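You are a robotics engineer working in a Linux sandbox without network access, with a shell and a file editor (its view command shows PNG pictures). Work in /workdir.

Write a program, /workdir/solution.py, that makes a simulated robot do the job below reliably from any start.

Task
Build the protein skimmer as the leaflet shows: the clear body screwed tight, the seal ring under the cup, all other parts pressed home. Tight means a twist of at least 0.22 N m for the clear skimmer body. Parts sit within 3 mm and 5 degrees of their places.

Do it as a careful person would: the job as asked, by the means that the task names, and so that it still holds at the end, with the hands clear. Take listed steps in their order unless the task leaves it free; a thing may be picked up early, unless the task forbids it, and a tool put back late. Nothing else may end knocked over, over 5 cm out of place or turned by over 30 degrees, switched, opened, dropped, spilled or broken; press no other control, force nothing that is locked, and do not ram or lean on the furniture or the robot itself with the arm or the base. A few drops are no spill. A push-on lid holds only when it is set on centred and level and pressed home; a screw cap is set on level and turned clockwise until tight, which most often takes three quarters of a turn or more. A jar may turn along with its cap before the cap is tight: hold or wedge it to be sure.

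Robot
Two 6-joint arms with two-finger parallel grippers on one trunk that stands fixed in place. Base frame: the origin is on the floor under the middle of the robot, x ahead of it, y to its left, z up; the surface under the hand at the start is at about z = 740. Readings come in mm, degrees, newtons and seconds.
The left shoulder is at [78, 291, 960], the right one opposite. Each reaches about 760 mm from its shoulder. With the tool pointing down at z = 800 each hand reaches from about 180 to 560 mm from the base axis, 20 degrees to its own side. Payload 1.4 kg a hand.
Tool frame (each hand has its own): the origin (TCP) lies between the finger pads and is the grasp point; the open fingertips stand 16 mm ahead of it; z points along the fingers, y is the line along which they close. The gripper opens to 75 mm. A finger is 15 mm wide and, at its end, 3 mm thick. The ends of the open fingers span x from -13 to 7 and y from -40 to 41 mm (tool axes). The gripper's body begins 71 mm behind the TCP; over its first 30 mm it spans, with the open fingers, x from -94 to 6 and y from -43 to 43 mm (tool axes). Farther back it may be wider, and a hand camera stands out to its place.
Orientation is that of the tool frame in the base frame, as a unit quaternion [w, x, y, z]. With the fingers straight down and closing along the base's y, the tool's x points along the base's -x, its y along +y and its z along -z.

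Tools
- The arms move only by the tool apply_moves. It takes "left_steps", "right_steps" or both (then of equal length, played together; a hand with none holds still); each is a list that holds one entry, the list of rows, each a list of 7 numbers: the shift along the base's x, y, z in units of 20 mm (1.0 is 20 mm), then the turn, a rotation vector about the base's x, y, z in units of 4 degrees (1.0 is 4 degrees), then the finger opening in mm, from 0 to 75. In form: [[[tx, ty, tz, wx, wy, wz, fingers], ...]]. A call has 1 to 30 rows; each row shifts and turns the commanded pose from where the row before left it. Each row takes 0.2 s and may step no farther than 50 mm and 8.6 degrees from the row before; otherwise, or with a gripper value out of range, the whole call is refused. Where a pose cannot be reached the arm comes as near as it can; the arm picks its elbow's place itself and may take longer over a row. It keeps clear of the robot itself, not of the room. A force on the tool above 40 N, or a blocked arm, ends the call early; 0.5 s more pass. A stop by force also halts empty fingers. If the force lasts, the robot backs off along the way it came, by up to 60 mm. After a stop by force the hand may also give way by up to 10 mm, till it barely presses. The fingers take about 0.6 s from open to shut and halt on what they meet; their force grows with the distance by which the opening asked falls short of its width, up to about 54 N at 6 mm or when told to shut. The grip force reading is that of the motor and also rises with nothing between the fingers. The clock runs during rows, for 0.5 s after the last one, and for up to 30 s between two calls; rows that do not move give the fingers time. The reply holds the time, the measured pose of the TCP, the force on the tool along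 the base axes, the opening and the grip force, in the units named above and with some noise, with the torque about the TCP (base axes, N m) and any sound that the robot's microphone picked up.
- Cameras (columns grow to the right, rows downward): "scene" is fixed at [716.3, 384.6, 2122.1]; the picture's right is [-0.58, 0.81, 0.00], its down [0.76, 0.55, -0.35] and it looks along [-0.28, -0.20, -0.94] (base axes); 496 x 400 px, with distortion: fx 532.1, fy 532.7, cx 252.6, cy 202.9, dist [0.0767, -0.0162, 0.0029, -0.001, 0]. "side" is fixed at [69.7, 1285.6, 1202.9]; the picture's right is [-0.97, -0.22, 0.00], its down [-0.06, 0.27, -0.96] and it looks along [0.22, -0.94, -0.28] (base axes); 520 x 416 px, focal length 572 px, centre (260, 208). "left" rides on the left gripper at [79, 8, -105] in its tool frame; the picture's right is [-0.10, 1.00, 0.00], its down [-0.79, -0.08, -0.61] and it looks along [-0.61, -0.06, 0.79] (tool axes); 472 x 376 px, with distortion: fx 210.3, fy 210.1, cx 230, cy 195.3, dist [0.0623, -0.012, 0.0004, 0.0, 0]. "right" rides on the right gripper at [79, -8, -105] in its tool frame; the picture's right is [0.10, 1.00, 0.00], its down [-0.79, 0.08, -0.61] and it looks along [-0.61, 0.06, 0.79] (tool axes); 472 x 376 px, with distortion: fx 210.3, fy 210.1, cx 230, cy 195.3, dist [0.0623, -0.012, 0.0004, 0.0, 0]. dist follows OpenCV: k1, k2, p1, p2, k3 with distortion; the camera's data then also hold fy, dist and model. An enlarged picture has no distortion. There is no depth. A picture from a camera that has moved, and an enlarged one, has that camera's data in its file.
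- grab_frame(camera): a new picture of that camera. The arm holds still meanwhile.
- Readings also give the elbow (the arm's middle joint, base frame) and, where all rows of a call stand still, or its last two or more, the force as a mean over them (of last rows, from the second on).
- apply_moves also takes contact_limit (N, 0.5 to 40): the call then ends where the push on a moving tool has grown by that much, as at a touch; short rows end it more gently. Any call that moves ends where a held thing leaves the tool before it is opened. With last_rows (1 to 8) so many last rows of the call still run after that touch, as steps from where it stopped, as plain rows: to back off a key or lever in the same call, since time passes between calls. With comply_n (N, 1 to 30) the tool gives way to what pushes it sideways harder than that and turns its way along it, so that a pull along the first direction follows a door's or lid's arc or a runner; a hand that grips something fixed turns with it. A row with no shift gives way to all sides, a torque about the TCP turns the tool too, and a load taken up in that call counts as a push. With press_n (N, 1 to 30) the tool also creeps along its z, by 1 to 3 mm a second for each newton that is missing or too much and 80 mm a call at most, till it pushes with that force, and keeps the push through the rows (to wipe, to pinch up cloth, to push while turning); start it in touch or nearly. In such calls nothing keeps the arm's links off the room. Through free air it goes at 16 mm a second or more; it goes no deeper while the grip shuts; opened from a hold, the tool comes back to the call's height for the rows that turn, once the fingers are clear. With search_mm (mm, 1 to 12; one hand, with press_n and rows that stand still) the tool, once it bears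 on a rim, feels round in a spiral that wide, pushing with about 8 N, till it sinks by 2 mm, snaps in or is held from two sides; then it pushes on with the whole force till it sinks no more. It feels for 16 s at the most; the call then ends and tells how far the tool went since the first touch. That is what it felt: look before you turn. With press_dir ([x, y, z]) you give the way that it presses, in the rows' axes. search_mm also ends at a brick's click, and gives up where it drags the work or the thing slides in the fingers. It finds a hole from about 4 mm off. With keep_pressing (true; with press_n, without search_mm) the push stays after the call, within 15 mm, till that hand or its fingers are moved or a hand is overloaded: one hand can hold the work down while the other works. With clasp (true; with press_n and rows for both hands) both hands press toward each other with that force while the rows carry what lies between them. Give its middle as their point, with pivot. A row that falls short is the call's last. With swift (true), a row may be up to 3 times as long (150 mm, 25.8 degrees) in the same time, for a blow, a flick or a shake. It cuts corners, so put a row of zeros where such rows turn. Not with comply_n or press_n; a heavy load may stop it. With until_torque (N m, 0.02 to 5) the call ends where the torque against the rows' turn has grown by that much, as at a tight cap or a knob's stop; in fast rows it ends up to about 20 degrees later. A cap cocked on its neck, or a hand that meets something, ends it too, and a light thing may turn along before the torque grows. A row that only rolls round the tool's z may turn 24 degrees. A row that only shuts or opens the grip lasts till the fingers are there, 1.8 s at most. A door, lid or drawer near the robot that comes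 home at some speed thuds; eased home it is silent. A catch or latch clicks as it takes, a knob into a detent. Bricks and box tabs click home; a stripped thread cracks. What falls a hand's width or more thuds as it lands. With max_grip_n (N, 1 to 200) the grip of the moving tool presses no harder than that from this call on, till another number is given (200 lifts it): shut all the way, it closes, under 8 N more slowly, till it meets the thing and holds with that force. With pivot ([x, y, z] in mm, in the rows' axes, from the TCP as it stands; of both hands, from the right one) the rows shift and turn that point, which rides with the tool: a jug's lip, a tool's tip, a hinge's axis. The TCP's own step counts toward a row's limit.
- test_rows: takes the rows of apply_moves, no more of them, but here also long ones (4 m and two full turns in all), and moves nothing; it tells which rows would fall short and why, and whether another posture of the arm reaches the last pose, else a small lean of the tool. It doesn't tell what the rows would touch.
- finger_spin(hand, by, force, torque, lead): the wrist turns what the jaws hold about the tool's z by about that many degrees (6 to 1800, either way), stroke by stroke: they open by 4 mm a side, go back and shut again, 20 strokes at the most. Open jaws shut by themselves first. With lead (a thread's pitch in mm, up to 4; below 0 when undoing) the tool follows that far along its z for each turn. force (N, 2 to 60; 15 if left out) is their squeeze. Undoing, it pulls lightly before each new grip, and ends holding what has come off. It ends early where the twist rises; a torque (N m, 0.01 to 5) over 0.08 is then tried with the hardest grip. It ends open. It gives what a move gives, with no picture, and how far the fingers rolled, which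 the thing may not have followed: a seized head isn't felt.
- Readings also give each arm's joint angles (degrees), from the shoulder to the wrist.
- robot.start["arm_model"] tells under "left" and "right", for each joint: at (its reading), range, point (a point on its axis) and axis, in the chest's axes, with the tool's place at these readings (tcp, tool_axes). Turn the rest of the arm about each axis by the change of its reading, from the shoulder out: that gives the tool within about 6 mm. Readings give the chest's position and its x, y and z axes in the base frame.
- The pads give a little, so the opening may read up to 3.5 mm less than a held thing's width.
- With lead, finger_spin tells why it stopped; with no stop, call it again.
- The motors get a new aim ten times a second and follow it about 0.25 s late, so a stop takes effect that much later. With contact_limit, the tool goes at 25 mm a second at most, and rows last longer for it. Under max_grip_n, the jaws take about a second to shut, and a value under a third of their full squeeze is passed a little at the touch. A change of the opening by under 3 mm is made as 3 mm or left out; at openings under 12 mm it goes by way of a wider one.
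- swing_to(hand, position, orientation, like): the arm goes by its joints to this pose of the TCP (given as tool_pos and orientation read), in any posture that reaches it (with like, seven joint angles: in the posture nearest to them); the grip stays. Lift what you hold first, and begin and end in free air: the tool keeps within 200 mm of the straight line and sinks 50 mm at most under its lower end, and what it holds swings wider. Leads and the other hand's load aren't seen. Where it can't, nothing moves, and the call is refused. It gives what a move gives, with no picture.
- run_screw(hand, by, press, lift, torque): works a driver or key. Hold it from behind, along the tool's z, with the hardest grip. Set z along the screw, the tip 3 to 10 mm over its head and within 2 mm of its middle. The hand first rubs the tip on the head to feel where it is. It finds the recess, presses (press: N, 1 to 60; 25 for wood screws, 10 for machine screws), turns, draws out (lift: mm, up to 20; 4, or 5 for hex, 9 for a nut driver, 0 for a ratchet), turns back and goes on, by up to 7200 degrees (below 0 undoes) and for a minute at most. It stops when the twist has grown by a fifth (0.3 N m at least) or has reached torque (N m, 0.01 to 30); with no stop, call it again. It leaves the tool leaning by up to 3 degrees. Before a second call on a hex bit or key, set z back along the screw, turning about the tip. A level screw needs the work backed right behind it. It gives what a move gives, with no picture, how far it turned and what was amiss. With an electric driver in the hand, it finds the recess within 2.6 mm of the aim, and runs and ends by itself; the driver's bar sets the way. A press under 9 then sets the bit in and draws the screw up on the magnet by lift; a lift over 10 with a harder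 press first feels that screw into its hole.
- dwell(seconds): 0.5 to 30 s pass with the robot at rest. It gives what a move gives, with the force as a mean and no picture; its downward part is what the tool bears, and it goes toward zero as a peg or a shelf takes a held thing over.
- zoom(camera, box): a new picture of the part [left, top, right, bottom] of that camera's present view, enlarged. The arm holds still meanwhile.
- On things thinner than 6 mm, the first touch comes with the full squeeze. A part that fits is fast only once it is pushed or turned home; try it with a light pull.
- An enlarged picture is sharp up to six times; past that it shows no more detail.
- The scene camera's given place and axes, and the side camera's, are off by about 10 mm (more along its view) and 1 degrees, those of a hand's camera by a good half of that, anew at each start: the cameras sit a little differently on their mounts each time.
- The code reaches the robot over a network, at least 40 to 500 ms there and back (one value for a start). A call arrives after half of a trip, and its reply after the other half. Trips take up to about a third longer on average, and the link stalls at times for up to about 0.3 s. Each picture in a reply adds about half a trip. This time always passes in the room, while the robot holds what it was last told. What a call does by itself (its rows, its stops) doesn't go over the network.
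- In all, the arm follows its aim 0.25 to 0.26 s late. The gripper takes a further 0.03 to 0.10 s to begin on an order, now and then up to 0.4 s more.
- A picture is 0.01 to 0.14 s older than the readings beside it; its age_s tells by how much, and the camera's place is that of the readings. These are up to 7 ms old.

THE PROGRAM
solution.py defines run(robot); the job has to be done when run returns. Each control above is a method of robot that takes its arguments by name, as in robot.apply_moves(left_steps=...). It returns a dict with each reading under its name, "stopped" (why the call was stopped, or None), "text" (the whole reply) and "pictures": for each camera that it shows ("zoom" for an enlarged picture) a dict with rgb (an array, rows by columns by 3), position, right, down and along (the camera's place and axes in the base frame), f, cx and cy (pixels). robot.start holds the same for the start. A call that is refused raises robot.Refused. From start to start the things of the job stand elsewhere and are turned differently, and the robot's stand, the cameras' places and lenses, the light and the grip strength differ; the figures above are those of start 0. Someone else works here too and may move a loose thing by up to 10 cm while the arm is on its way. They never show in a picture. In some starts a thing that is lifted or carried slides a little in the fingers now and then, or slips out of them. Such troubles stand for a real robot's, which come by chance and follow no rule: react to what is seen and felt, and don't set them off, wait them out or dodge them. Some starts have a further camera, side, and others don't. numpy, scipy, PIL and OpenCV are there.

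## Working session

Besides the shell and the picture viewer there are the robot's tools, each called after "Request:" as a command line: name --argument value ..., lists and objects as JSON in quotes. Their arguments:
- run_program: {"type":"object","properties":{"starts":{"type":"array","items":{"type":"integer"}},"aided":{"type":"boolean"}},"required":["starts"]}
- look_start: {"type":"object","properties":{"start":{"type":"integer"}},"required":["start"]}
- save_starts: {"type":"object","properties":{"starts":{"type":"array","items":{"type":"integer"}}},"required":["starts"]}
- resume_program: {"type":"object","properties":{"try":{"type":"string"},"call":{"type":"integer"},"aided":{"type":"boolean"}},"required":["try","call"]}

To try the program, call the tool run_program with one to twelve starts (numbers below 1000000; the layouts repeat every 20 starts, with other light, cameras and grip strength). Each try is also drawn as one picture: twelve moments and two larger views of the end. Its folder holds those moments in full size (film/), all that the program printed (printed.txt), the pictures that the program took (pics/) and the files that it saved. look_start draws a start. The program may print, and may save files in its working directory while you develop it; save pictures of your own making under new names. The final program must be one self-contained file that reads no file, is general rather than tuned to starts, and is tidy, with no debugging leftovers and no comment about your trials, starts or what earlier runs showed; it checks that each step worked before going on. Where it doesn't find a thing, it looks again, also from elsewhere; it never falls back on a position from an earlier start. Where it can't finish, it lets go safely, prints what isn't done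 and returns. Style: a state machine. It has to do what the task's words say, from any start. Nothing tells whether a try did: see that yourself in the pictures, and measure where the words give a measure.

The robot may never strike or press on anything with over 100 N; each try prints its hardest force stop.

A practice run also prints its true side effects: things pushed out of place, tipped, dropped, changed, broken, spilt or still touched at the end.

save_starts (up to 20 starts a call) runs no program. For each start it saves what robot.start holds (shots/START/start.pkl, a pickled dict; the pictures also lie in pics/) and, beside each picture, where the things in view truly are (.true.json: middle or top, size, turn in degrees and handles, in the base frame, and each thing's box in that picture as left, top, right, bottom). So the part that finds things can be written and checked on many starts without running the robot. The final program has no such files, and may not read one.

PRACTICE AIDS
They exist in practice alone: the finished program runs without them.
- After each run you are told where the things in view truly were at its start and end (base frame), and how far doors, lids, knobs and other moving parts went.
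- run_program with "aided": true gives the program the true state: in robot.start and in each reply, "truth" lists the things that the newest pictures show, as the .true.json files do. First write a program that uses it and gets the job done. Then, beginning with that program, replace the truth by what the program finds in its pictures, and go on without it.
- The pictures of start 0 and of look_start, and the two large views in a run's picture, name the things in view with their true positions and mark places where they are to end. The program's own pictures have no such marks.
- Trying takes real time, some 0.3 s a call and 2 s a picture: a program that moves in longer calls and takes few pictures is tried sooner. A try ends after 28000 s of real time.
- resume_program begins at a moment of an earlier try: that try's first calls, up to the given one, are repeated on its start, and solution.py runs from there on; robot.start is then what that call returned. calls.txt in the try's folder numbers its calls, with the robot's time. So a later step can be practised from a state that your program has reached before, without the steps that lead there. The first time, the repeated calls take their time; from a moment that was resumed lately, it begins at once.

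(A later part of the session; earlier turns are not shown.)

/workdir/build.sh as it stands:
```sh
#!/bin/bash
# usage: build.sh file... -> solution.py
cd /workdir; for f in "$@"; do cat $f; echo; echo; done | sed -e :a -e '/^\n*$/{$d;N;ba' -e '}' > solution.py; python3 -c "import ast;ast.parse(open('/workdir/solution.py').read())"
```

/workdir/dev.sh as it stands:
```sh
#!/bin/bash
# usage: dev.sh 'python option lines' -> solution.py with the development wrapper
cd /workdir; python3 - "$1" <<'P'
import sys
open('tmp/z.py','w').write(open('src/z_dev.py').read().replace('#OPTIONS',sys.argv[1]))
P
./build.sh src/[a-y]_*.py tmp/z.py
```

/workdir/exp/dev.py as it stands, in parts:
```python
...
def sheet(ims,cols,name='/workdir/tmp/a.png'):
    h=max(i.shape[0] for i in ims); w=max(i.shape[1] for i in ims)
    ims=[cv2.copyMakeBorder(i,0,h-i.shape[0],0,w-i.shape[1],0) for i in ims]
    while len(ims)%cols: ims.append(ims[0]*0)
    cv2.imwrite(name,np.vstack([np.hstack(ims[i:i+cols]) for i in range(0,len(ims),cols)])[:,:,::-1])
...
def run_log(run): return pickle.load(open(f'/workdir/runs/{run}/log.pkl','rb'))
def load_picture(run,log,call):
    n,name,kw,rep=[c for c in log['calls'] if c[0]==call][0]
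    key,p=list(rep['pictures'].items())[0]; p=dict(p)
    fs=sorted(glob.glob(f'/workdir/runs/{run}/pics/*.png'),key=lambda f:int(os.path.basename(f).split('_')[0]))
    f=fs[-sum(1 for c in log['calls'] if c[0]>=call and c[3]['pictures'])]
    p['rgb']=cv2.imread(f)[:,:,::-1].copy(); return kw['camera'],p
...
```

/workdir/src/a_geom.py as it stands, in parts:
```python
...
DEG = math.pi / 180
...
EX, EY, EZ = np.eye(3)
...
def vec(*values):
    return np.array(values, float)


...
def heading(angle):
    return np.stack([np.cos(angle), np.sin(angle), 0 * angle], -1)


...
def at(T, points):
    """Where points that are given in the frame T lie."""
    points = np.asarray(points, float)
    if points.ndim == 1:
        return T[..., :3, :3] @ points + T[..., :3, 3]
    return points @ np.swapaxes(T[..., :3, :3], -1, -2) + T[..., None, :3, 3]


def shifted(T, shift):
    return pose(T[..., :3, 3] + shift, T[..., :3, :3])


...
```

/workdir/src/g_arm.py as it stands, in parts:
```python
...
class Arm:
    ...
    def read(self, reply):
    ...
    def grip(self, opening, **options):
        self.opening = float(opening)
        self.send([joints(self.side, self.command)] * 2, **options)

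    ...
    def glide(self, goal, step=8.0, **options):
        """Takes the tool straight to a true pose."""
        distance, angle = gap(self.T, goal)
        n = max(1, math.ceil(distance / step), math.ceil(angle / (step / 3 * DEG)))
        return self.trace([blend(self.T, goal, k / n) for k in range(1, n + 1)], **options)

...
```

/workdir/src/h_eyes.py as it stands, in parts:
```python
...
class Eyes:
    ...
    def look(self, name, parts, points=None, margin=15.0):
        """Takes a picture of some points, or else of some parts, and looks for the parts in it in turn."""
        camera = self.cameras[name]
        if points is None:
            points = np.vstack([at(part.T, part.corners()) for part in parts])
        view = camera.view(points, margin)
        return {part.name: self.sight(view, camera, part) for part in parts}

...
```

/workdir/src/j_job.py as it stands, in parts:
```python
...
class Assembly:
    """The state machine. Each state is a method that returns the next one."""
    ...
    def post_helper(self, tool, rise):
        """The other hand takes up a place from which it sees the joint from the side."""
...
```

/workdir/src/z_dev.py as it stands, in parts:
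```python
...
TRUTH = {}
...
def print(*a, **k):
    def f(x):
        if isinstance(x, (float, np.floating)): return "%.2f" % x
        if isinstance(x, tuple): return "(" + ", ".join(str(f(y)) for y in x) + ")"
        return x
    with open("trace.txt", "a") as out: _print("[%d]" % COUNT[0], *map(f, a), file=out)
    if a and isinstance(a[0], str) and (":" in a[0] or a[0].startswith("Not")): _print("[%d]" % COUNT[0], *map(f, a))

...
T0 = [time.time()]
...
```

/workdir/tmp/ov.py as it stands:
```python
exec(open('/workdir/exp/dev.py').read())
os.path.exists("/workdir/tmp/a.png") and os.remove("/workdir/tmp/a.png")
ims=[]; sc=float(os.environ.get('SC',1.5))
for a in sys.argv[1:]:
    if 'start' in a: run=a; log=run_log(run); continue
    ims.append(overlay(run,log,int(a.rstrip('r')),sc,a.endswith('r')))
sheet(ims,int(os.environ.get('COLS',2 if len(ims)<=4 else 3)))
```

```bash
cd /workdir && grep -v misfit runs/019_start14/trace.txt | cut -c1-200; cat exp/dev.py | sed -n '70,140p'; ls runs/019_start14/pics | head -4
```

```text
[172] == screw body right wall 272 cpu 1 (0.99, 1.85, 0.39)
[173]    ~ apply r 4 t312 [377.3 -73.8 911.2] F [2.7 0.7 7.7] M [-0.05  0.18  0.02] w 37.00 55.80   
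[174]    ~ apply r 30 t322 [377.4 -71.7 909.8] F [1.5 0.8 9.1] M [ 0.07 -0.2   0.06] w 37.00 56.30   
[175]    ~ apply r 7 t324 [377.  -70.1 909.4] F [1.5 0.9 9.3] M [-0.01 -0.27  0.05] w 37.00 55.70   
[176]    ~ apply r 4 t326 [378.3 -70.7 910.7] F [ 0.4  1.4 -1.1] M [-0.02 -0.13 -0.02] w 37.00 55.80   
[176]    truth [379.0, -73.0, 842.0] 0 -57.00 [774.0, 909.0] base [379.0, -73.0, 773.0] 118.00 0
[176] == regrip body right wall 293 cpu 1 (1.42, 1.75, 0.10)
[177]    ~ apply r 2 t327 [378.2 -70.7 910.6] F [ 0.6  0.5 -1.3] M [-0.02  0.    0.  ] w 55.00 0.10   
[178]    ~ apply r 26 t332 [382.4 -73.  915.2] F [2.9 2.3 0. ] M [-0.02  0.03 -0.03] w 55.00 0.10   
[179]    o look right base 0.94/0/195/0.7; body 0.81/0/109/0.3
[180]    ~ apply r 8 t335 [380.5 -72.  913.2] F [-0.4 -1.6  0.5] M [-0.03  0.01  0.  ] w 55.00 0.10   
[181]    ~ apply r 8 t337 [379.9 -73.2 911. ] F [-1.8 -2.7 -0.1] M [-0.05  0.01  0.02] w 55.00 0.00   
[182]    ~ apply r 2 t339 [380.1 -73.6 910.4] F [-0.2 -1.   0.5] M [ 0.07 -0.07  0.  ] w 37.00 56.20   
[182]    truth [379.0, -73.0, 842.0] 0 -57.00 [774.0, 909.0] base [379.0, -73.0, 773.0] 118.00 0
[182] == screw body right wall 301 cpu 1 (0.36, 1.59, 0.03)
[183]    ~ apply r 4 t340 [379.1 -72.6 909.3] F [1.4 1.6 9.9] M [-0.13  0.4  -0.02] w 37.00 56.30   
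[184]    ~ apply r 30 t344 [379.7 -74.6 910.6] F [-0.2  0.7 -1.1] M [-0.03 -0.16 -0.01] w 37.00 55.70 stopped in row 10 (right hand): the torque grew by the amount asked; t  
[185]    ~ swing r 0 t345 [379.6 -75.6 911. ] F [-4.  -2.9 -3.5] M [ 0.01 -0.17  0.  ] w 37.00 55.80   
[185]    truth [379.0, -73.0, 842.0] 0 -79.00 [774.0, 909.0] base [379.0, -73.0, 773.0] 118.00 0
[185] == tighten body right wall 308 cpu 1 (2.20, 1.80, 0.35)
[186]    ~ apply r 7 t347 [379.2 -73.8 908.8] F [-1.  -0.6 12.2] M [ 0.13 -0.36  0.04] w 37.00 55.40   
[187]    ~ apply r 1 t348 [379.3 -74.5 908.7] F [-0.5 -1.2 13.9] M [-0.03  0.14  0.19] w 37.00 55.70   
[188]    ~ apply r 1 t348 [379.5 -74.5 908.8] F [-3.7 -3.1  9.9] M [ 0.07 -0.38  0.22] w 37.00 55.80   
[189]    ~ apply r 1 t349 [379.2 -74.6 908.7] F [ 1.5  1.  16.1] M [-0.1   0.32  0.2 ] w 37.00 56.00   
[190]    ~ apply r 1 t350 [379.3 -74.7 908.7] F [ 0.   0.4 15. ] M [-0.13  0.11  0.27] w 37.00 55.90   
[191]    ~ apply r 1 t351 [379.2 -74.7 908.8] F [ 1.9  1.5 16.5] M [-0.09  0.24  0.23] w 37.00 55.70   
[192]    ~ apply r 1 t352 [379.3 -74.7 908.8] F [-3.3 -1.6 12.7] M [ 0.   -0.12  0.34] w 37.00 56.00   
[193]    ~ apply r 1 t352 [379.3 -74.7 908.9] F [-3.1 -0.7 10.5] M [ 0.   -0.22  0.38] w 37.00 56.30   
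[194]    ~ apply r 1 t353 [379.2 -74.7 909. ] F [ 1.8 -0.6 13.4] M [0.12 0.19 0.36] w 37.00 55.60   
[195]    ~ apply r 1 t354 [379.2 -74.9 908.8] F [-0.3  0.1 12.3] M [-0.06  0.1   0.45] w 37.00 55.80   
[196]    ~ apply r 7 t356 [379.3 -74.9 910.8] F [4.9 3.9 1.2] M [-0.19  0.17  0.03] w 37.00 55.70   
[196]    truth [379.0, -73.0, 842.0] 0 -94.00 [774.0, 909.0] base [379.0, -73.0, 773.0] 118.00 0
[196] == release body right wall 321 cpu 1 (1.12, 1.37, 0.10)
[197]    ~ apply r 2 t358 [379.2 -74.9 910.6] F [-0.3 -0.3  0.2] M [ 0.    0.02 -0.02] w 55.00 0.00   
[198]    ~ apply r 8 t360 [379.4 -75.6 959.2] F [ 0.2 -1.  -0.6] M [ 0.    0.02 -0.02] w 55.00 0.10   
[199]    o look right base 0.92/1/332/1.5; body 0.88/0/118/0.5
[200]    o look right base 0.83/1/226/0.6; body 0.92/0/239/0.5
[200]    truth [379.0, -73.0, 842.0] 0 -94.00 [774.0, 909.0] base [379.0, -73.0, 773.0] 118.00 0
[200] == choose body right wall 325 cpu 1 (0.07, 1.19, 0.08)
[200] == reach ring right wall 326 cpu 2 (231.93, -130.78, 0.18)
[201]    ~ apply r 9 t364 [ 494.4 -279.6  866.5] F [3.6 1.1 2. ] M [-0.04  0.05 -0.04] w 64.90 0.00   
[202]    o glance right holder 0.92/0/71/1.2; tube 0.57/0/31/0.2; base 0.87/0/46/1.1; body 0.92/0/16/0.5; cup-; lid 0.91/0/43/0.4; ring 0.76/1/123/0.5; muffler-; pipe-; plate-; knob 0.95/0/30/0.6
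[203]    o look right ring 0.77/2/618/0.6
[204]    ~ apply r 1 t366 [ 496.1 -277.3  822.5] F [3.2 0.  0. ] M [-0.01  0.04  0.06] w 64.90 0.00   
[205]    o look right ring 0.80/3/654/1.8
[206]    ~ apply r 8 t368 [ 492.3 -276.8  799.6] F [0.5 0.5 1.4] M [ 0.01  0.02 -0.02] w 64.90 0.10   
[207]    ~ apply r 8 t370 [ 489.5 -276.2  796.2] F [ 0.6 -0.9  0.7] M [-0.01  0.   -0.03] w 64.90 0.00   
[208]    o look right ring 0.83/2/676/1.2
[209]    ~ apply r 8 t373 [ 491.4 -277.1  775.7] F [ 1.2 -0.3  1.8] M [-0.01  0.06  0.  ] w 64.90 0.10   
[209] == close_in ring right wall 333 cpu 3 (232.87, -131.46, 0.95)
[210]    ~ apply r 8 t375 [ 489.6 -277.5  768.4] F [-1.2 -0.4  1.5] M [0.04 0.02 0.01] w 64.90 0.00   
[211]    ~ apply r 8 t378 [ 489.8 -276.6  768.2] F [-0.3  0.3  0.8] M [ 0.04 -0.01 -0.01] w 64.90 0.00   
[212]    ~ apply r 8 t380 [ 490.1 -277.4  768.6] F [1.3 1.1 0.7] M [ 0.01  0.01 -0.07] w 64.90 0.00   
[213]    o look right ring 0.87/3/685/1.3
[213]    truth [490.0, -277.0, 761.0] 0 -95.00 [759.0, 763.0] base [379.0, -73.0, 773.0] 118.00 0
[213] == grasp ring right wall 337 cpu 3 (232.85, -131.48, 0.88)
[214]    ~ apply r 2 t382 [ 490.3 -277.9  768.1] F [-0.4  0.   0.2] M [ 0.01  0.04 -0.02] w 45.10 1.00   
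[215]    ~ apply r 8 t384 [ 490.2 -278.1  806.7] F [-0.5  1.  -2.4] M [ 0.02 -0.04 -0.03] w 45.10 0.20   
[216]    o look right fingers 0.94/0/90/0.3; ring!missing 0.09/0/181/0.8
[217]    o look right fingers 0.93/0/90/0.3; ring 0.66/38/145/31.9
[217]    truth [489.0, -277.0, 761.0] 0 -93.00 [759.0, 763.0] base [379.0, -73.0, 773.0] 118.00 0
[217] == line_up ring right wall 342 cpu 3 (236.02, -123.99, 6.96)
[218]    ~ apply r 17 t388 [377.4 -76.  979.5] F [2.1 2.6 2.9] M [-0.05  0.01  0.05] w 45.10 0.10   
[219]    o look right fingers 0.96/0/100/0.3; ring!missing 0.08/1/173/1.2
[220]    o look right fingers 0.96/0/100/0.2; ring!missing 0.33/10/152/24.0
[220] line_up: the ring does not show in the fingers
    return T
def true_things(truth): return {NAMES[t['name']]:Thing(SHAPES[NAMES[t['name']]],true_pose(t)) for t in truth if t['name'] in NAMES}
def survey_log(s): return pickle.load(open('/workdir/runs/%s_start%d/log.pkl'%('009' if s<12 else '010',s),'rb'))
def survey_truth(s):
    tr={}
    for p in survey_log(s):
        for t in p['truth'] or []: tr[t['name']]=t
    return tr
def run_log(run): return pickle.load(open(f'/workdir/runs/{run}/log.pkl','rb'))
def load_picture(run,log,call):
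    n,name,kw,rep=[c for c in log['calls'] if c[0]==call][0]
    key,p=list(rep['pictures'].items())[0]; p=dict(p)
    fs=sorted(glob.glob(f'/workdir/runs/{run}/pics/*.png'),key=lambda f:int(os.path.basename(f).split('_')[0]))
    f=fs[-sum(1 for c in log['calls'] if c[0]>=call and c[3]['pictures'])]
    p['rgb']=cv2.imread(f)[:,:,::-1].copy(); return kw['camera'],p
def start_table(run,cam,_c={}):
    if (run,cam) not in _c:
        s=run.split('start')[1]; f=sorted(glob.glob(f'/workdir/runs/*_start{s}/pics/000_{cam}.png'))[0]
        _c[run,cam]=table_colour(cv2.imread(f)[:,:,::-1].copy())
    return _c[run,cam]
def load_view(run,log,call):
    cam,p=load_picture(run,log,call); v=View(p,start_table(run,cam))
    S=[s for s in log['sights'] if s['call']==call]
    if S: v.T=S[0]['C']
    return cam,v,S
def overlay(run,log,call,scale=1.5,raw=False):
    cam,v,S=load_view(run,log,call); things=[]
    for s in S:
        if s['group']: continue
        things.append(Thing(finger_shape(s['width']) if s['part']=='fingers' else SHAPES[s['part']],v.T@inv(s['C'])@s['T']))
    names=[s['part'] for s in S]
    im=draw(v,[] if raw else things,things+([t for t in sight_world(S[0]) if t.name not in names or t.name=='fingers'] if S else []),scale)
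    cv2.putText(im,f'{call} {cam} '+' '.join('%s %.2f'%(s['part'],s['support']) for s in S[:3]),(4,16),0,0.5,(255,255,0),1,cv2.LINE_AA)
    return im

def sight_world(s):
    out=[]
    for n,T,w in s.get('world',[]):
        t=Thing(finger_shape(w) if n=='fingers' else SHAPES[n],T); t.name=n; out.append(t)
    return out
213_zoom.json
213_zoom.png
235_zoom.json
235_zoom.png
```

```bash
cd /workdir && export OMP_NUM_THREADS=1; SC=1 python3 tmp/ov.py 019_start14 213 216r
```

```text
(no output)
```

View /workdir/tmp/a.png

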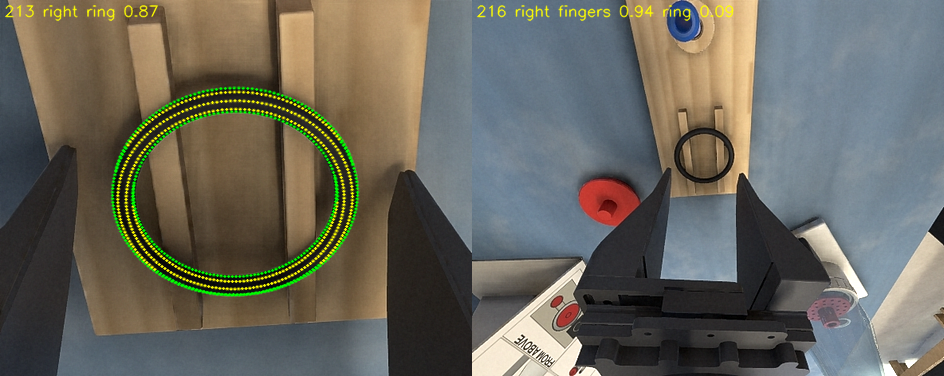

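```bash
cd /workdir && export OMP_NUM_THREADS=1; sed -n '/== grasp ring/,$p' runs/014_start14/trace.txt | cut -c1-200 | head; ls runs/014_start14/film | tail -4
```

```text
[249] == grasp ring right wall 361 cpu 50
[250]    ~ apply r 2 t350 [ 489.7 -278.4  769.9] F [-3.  -0.2  0.8] M [ 0.03 -0.02 -0.01] w 41.10 1.30  
[250] grasp: the fingers have missed the ring
08_208s.png
09_244s.png
10_301s.png
11_350s.png
```

```bash
cd /workdir && cat > exp/e8.py <<'E'
def _exp(self):
    arm=self.arm; T0=arm.T
    self.eyes.look("right",[self.part],margin=14)
    for w in (48,45,42,39):
        arm.grip(w); self.eyes.look("right",[self.part],margin=14)
        if w<46:
            arm.glide(shifted(T0,8*EZ),step=2.0); self.robot.zoom(camera="right",box=[140,110,330,260])
            self.robot.grab_frame(camera="scene")
            print("truth", TRUTH["ring"])
            arm.glide(T0,step=2.0)
    return None
Assembly.grasp=_exp
E
./dev.sh "RESUME=('019_start14',213,'grasp')
$(cat exp/e8.py)"
```

```text
(no output)
```

Request:
resume_program --try "019_start14" --call 213 --aided true

```text
start 14: the program ran to its end; ended at 395 s after 21 calls; force stops 0; side effects: sk seal is still touched; picture: runs/020_start14/film.png
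truly, at the start (base frame, mm): skimmer base middle [379.0, -73.0, 773.0], turned 118.0 degrees; black seal ring middle [490.0, -277.0, 761.0], turned -95.0 degrees; red bubble plate middle [442.0, 105.0, 750.0], turned 33.0 degrees; clear skimmer body middle [590.0, 346.0, 773.0], turned -113.0 degrees; collection cup middle [357.0, -410.0, 771.0], turned 176.0 degrees; red cup lid middle [589.0, -237.0, 753.0], turned -87.0 degrees; grey drain pipe middle [405.0, 335.0, 797.0], turned -87.0 degrees; red level knob middle [543.0, -30.0, 754.0], turned -100.0 degrees; blue air tube middle [482.0, -359.0, 800.0], turned -95.0 degrees; white air muffler middle [440.0, -473.0, 753.0], turned -160.0 degrees; skimmer parts holder middle [487.0, -307.0, 754.0], turned -95.0 degrees
truly, at the end (base frame, mm): skimmer base middle [379.0, -73.0, 773.0], turned 118.0 degrees; black seal ring middle [489.0, -278.0, 761.0], turned -90.0 degrees; red bubble plate middle [379.0, -73.0, 798.0], turned 103.0 degrees; clear skimmer body middle [379.0, -73.0, 842.0], turned -94.0 degrees; collection cup middle [357.0, -410.0, 771.0], turned 176.0 degrees; red cup lid middle [589.0, -237.0, 753.0], turned -87.0 degrees; grey drain pipe middle [405.0, 335.0, 797.0], turned -87.0 degrees; red level knob middle [543.0, -30.0, 754.0], turned -100.0 degrees; blue air tube middle [483.0, -359.0, 800.0], turned -95.0 degrees; white air muffler middle [440.0, -473.0, 753.0], turned -160.0 degrees; skimmer parts holder middle [488.0, -307.0, 754.0], turned -95.0 degrees; leaflet middle [786.0, 40.0, 873.0], turned -97.0 degrees
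wall 100 cpu 1 calls 234
```

```bash
cd /workdir && export OMP_NUM_THREADS=1; grep -v misfit runs/020_start14/trace.txt | cut -c1-200;  SC=1 python3 tmp/ov.py 020_start14 216r 218r 220r 224r 226r 232r
```

```text
[213] == grasp ring right wall 71 cpu 0 (232.85, -131.48, 0.88)
[214]    o look right ring 0.89/1/685/0.2
[215]    ~ apply r 2 t381 [ 490.3 -277.2  767.9] F [1.1 0.7 1. ] M [ 0.01  0.01 -0.01] w 48.00 0.00   
[216]    o look right ring 0.87/3/644/0.4
[217]    ~ apply r 2 t383 [ 490.  -277.6  768.1] F [-1.6  0.6  1. ] M [ 0.03  0.03 -0.03] w 45.10 1.00   
[218]    o look right ring 0.62/1/603/0.4
[219]    ~ apply r 5 t384 [ 490.4 -277.8  775.2] F [ 0.   0.5 -2.5] M [-0.05 -0.03 -0.04] w 44.90 0.60   
[221] truth {'name': 'black seal ring', 'centre': [489.0, -278.0, 761.0], 'size': [48.0, 48.0, 4.0], 'yaw': -94.0, 'tilt': 0, 'foot_top_z': [759.0, 763.0]}
[222]    ~ apply r 4 t386 [ 491.3 -277.6  772.9] F [-1.4 -0.6  0.7] M [-0.02  0.04  0.01] w 45.10 0.90   
[223]    ~ apply r 2 t387 [ 491.9 -277.7  772.8] F [-1.   0.   1.5] M [-0.02  0.04 -0.02] w 42.50 1.40   
[224]    o look right ring 0.51/4/573/1.1
[225]    ~ apply r 3 t389 [ 488.  -278.   774.2] F [2.1 0.9 0.3] M [-0.01 -0.03  0.  ] w 42.20 0.60   
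[227] truth {'name': 'black seal ring', 'centre': [487.0, -278.0, 761.0], 'size': [48.0, 48.0, 4.0], 'yaw': -93.0, 'tilt': 0, 'foot_top_z': [759.0, 763.0]}
[228]    ~ apply r 3 t390 [ 492.4 -277.4  772. ] F [-0.6 -0.1  0.8] M [-0.05  0.05 -0.03] w 42.50 0.90   
[229]    ~ apply r 2 t391 [ 491.8 -276.6  771.1] F [-1.2  0.4  0.5] M [-0.01 -0.02 -0.03] w 38.70 1.00   
[230]    o look right ring!missing 0.37/4/545/1.4
[231]    ~ apply r 4 t393 [ 489.3 -277.4  774.2] F [ 3.   0.5 -0.6] M [-0.03 -0.03 -0.02] w 38.70 1.60   
[233] truth {'name': 'black seal ring', 'centre': [488.0, -278.0, 761.0], 'size': [48.0, 48.0, 4.0], 'yaw': -90.0, 'tilt': 0, 'foot_top_z': [759.0, 763.0]}
[234]    ~ apply r 3 t395 [ 490.  -277.6  771.1] F [-1.3 -0.1  1.5] M [-0.01  0.   -0.07] w 38.90 1.70   
```

View /workdir/tmp/a.png

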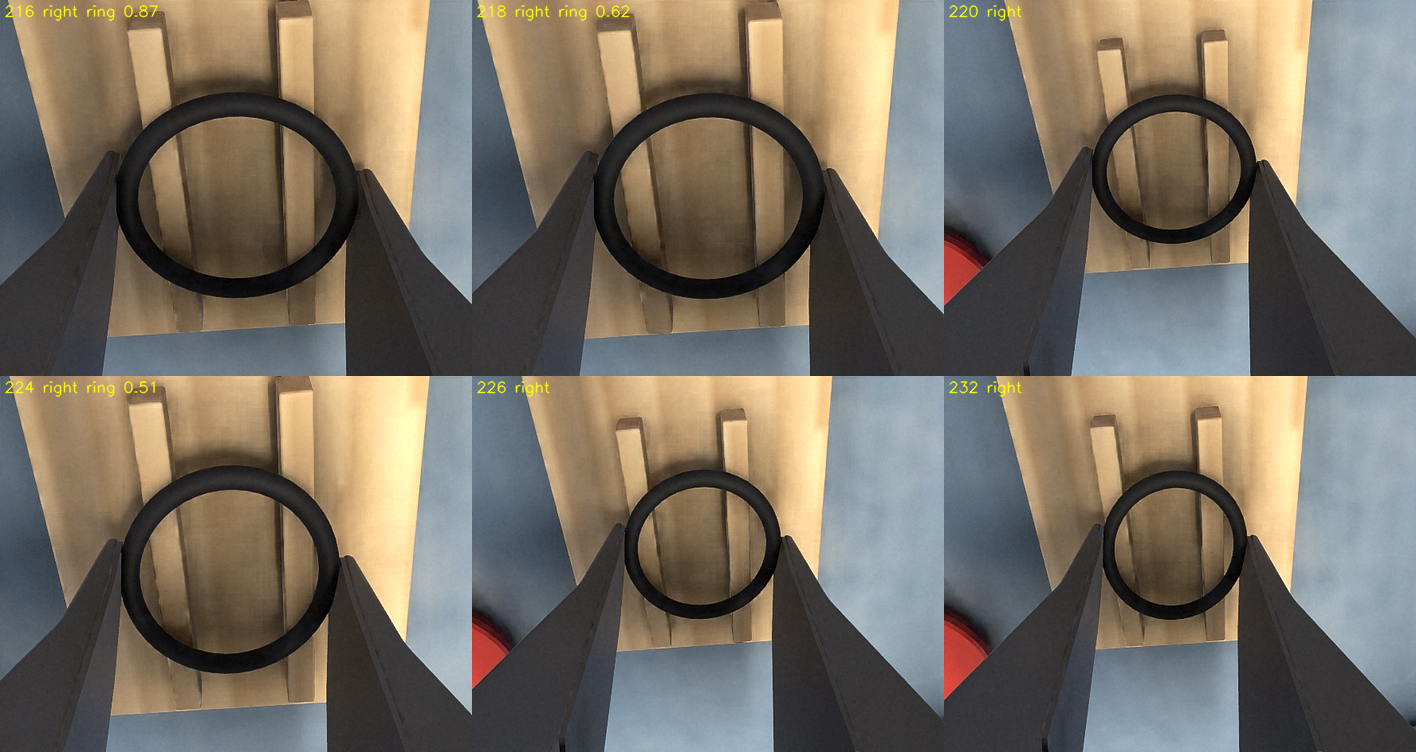

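```bash
cd /workdir && export OMP_NUM_THREADS=1; cat > tmp/r1.py <<'E'
exec(open('/workdir/exp/dev.py').read())
run='020_start14'; log=run_log(run); ims=[]
def norm_pic(call):
    cam,p=load_picture(run,log,call); s=900/p['f']
    M=np.c_[s*np.eye(2),vec(236,150)-s*vec(p['cx'],p['cy'])]
    return cv2.warpAffine(p['rgb'],M,(472,376)),p
for a,b in ((218,220),(224,226),(216,218)):
    A,pa=norm_pic(a); B,pb=norm_pic(b); print(pa['position'],pb['position'],pa['f'],pb['f'],pa.get('age_s'),pb.get('age_s'))
    g=lambda x: cv2.cvtColor(x,cv2.COLOR_RGB2GRAY)
    ims.append(np.dstack([g(A),g(B),g(B)]))
sheet(ims,3)
E
python3 tmp/r1.py
```

```text
[ 481.  -355.4  874.4] [ 481.8 -355.7  881.5] 715.8 528.8 0.084 0.097
[ 482.4 -356.3  878.6] [ 480.3 -356.2  880.3] 736.0 528.8 0.084 0.094
[ 481.3 -355.4  873.9] [ 481.  -355.4  874.4] 714.2 715.8 0.08 0.084
```

View /workdir/tmp/a.png

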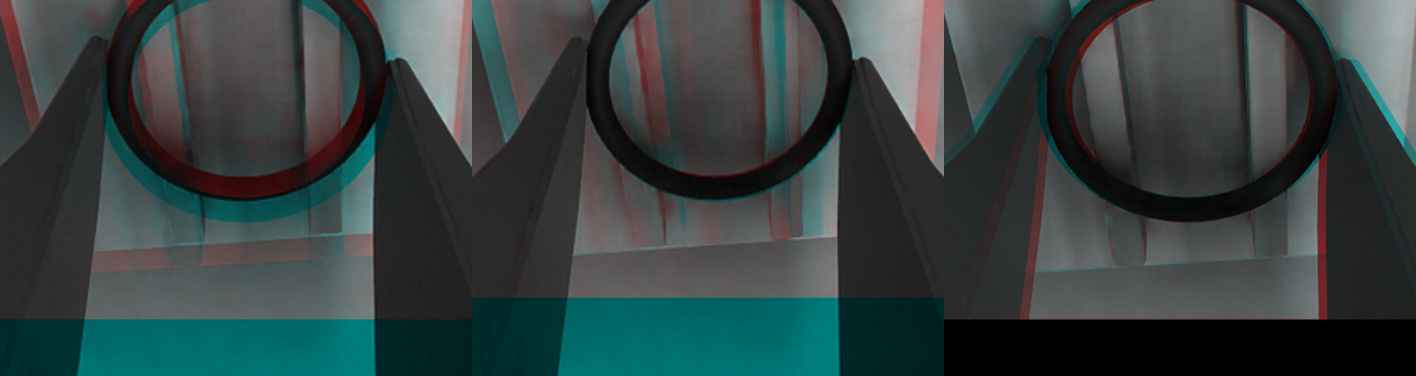

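```bash
cd /workdir && export OMP_NUM_THREADS=1; cat > exp/e8.py <<'E'
def _exp(self):
    self.part=self.parts["ring"]; self.arm=self.arms["right"]
    body=self.parts["body"]
    pts=at(body.T,np.vstack([heading(np.arange(8)*45*DEG)*25+EZ*z for z in (108,137)]))
    self.eyes.look("right",[body],pts,3)
    tool=self.arm.T
    self.post_helper(tool,20)
    self.eyes.look("left",[self.parts["base"],body])
    self.eyes.look("left",[body],pts,3)
    return None
Assembly.choose=_exp
E
./dev.sh "RESUME=('019_start14',200,'choose')
$(cat exp/e8.py)"
```

```text
(no output)
```

Request:
resume_program --try "019_start14" --call 200 --aided true

```text
start 14: the program ran to its end; ended at 366 s after 5 calls; force stops 0; side effects: none; picture: runs/021_start14/film.png
truly, at the start (base frame, mm): skimmer base middle [379.0, -73.0, 773.0], turned 118.0 degrees; black seal ring middle [490.0, -277.0, 761.0], turned -95.0 degrees; red bubble plate middle [442.0, 105.0, 750.0], turned 33.0 degrees; clear skimmer body middle [590.0, 346.0, 773.0], turned -113.0 degrees; collection cup middle [357.0, -410.0, 771.0], turned 176.0 degrees; red cup lid middle [589.0, -237.0, 753.0], turned -87.0 degrees; grey drain pipe middle [405.0, 335.0, 797.0], turned -87.0 degrees; red level knob middle [543.0, -30.0, 754.0], turned -100.0 degrees; blue air tube middle [482.0, -359.0, 800.0], turned -95.0 degrees; white air muffler middle [440.0, -473.0, 753.0], turned -160.0 degrees; skimmer parts holder middle [487.0, -307.0, 754.0], turned -95.0 degrees
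truly, at the end (base frame, mm): skimmer base middle [379.0, -73.0, 773.0], turned 118.0 degrees; black seal ring middle [490.0, -277.0, 761.0], turned -95.0 degrees; red bubble plate middle [379.0, -73.0, 798.0], turned 103.0 degrees; clear skimmer body middle [379.0, -73.0, 842.0], turned -94.0 degrees; collection cup middle [357.0, -410.0, 771.0], turned 176.0 degrees; red cup lid middle [589.0, -237.0, 753.0], turned -87.0 degrees; grey drain pipe middle [405.0, 335.0, 797.0], turned -87.0 degrees; red level knob middle [543.0, -30.0, 754.0], turned -100.0 degrees; blue air tube middle [482.0, -359.0, 800.0], turned -95.0 degrees; white air muffler middle [440.0, -473.0, 753.0], turned -160.0 degrees; skimmer parts holder middle [487.0, -307.0, 754.0], turned -95.0 degrees; leaflet middle [786.0, 40.0, 873.0], turned -97.0 degrees
wall 65 cpu 1 calls 205
```

```bash
cd /workdir && export OMP_NUM_THREADS=1; cut -c1-150 runs/021_start14/trace.txt;  SC=1.3 python3 tmp/ov.py 021_start14 201 205
```

```text
[200] == choose body right wall 59 cpu 0 (0.07, 1.19, 0.08)
[201]    o look right body 0.94/0/192/0.1
[202]    ~ apply l 17 t366 [279.   33.  990.8] F [ 2.5 -1.9  1.6] M [ 0.1   0.04 -0.04] w 75.00 0.00   
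[203]    o glance left base-; body 0.94/0/47/1.2; pipe-; holder 0.85/0/52/1.7; plate-; tube 1.00/0/30/0.9; cup 0.74/0/32/0.7; lid 0.94/0/26/0.7; ring 
[204]    o look left base 1.00/1/19/1.6; body 0.91/0/125/0.7
[205]    o look left body 0.91/0/275/0.2
```

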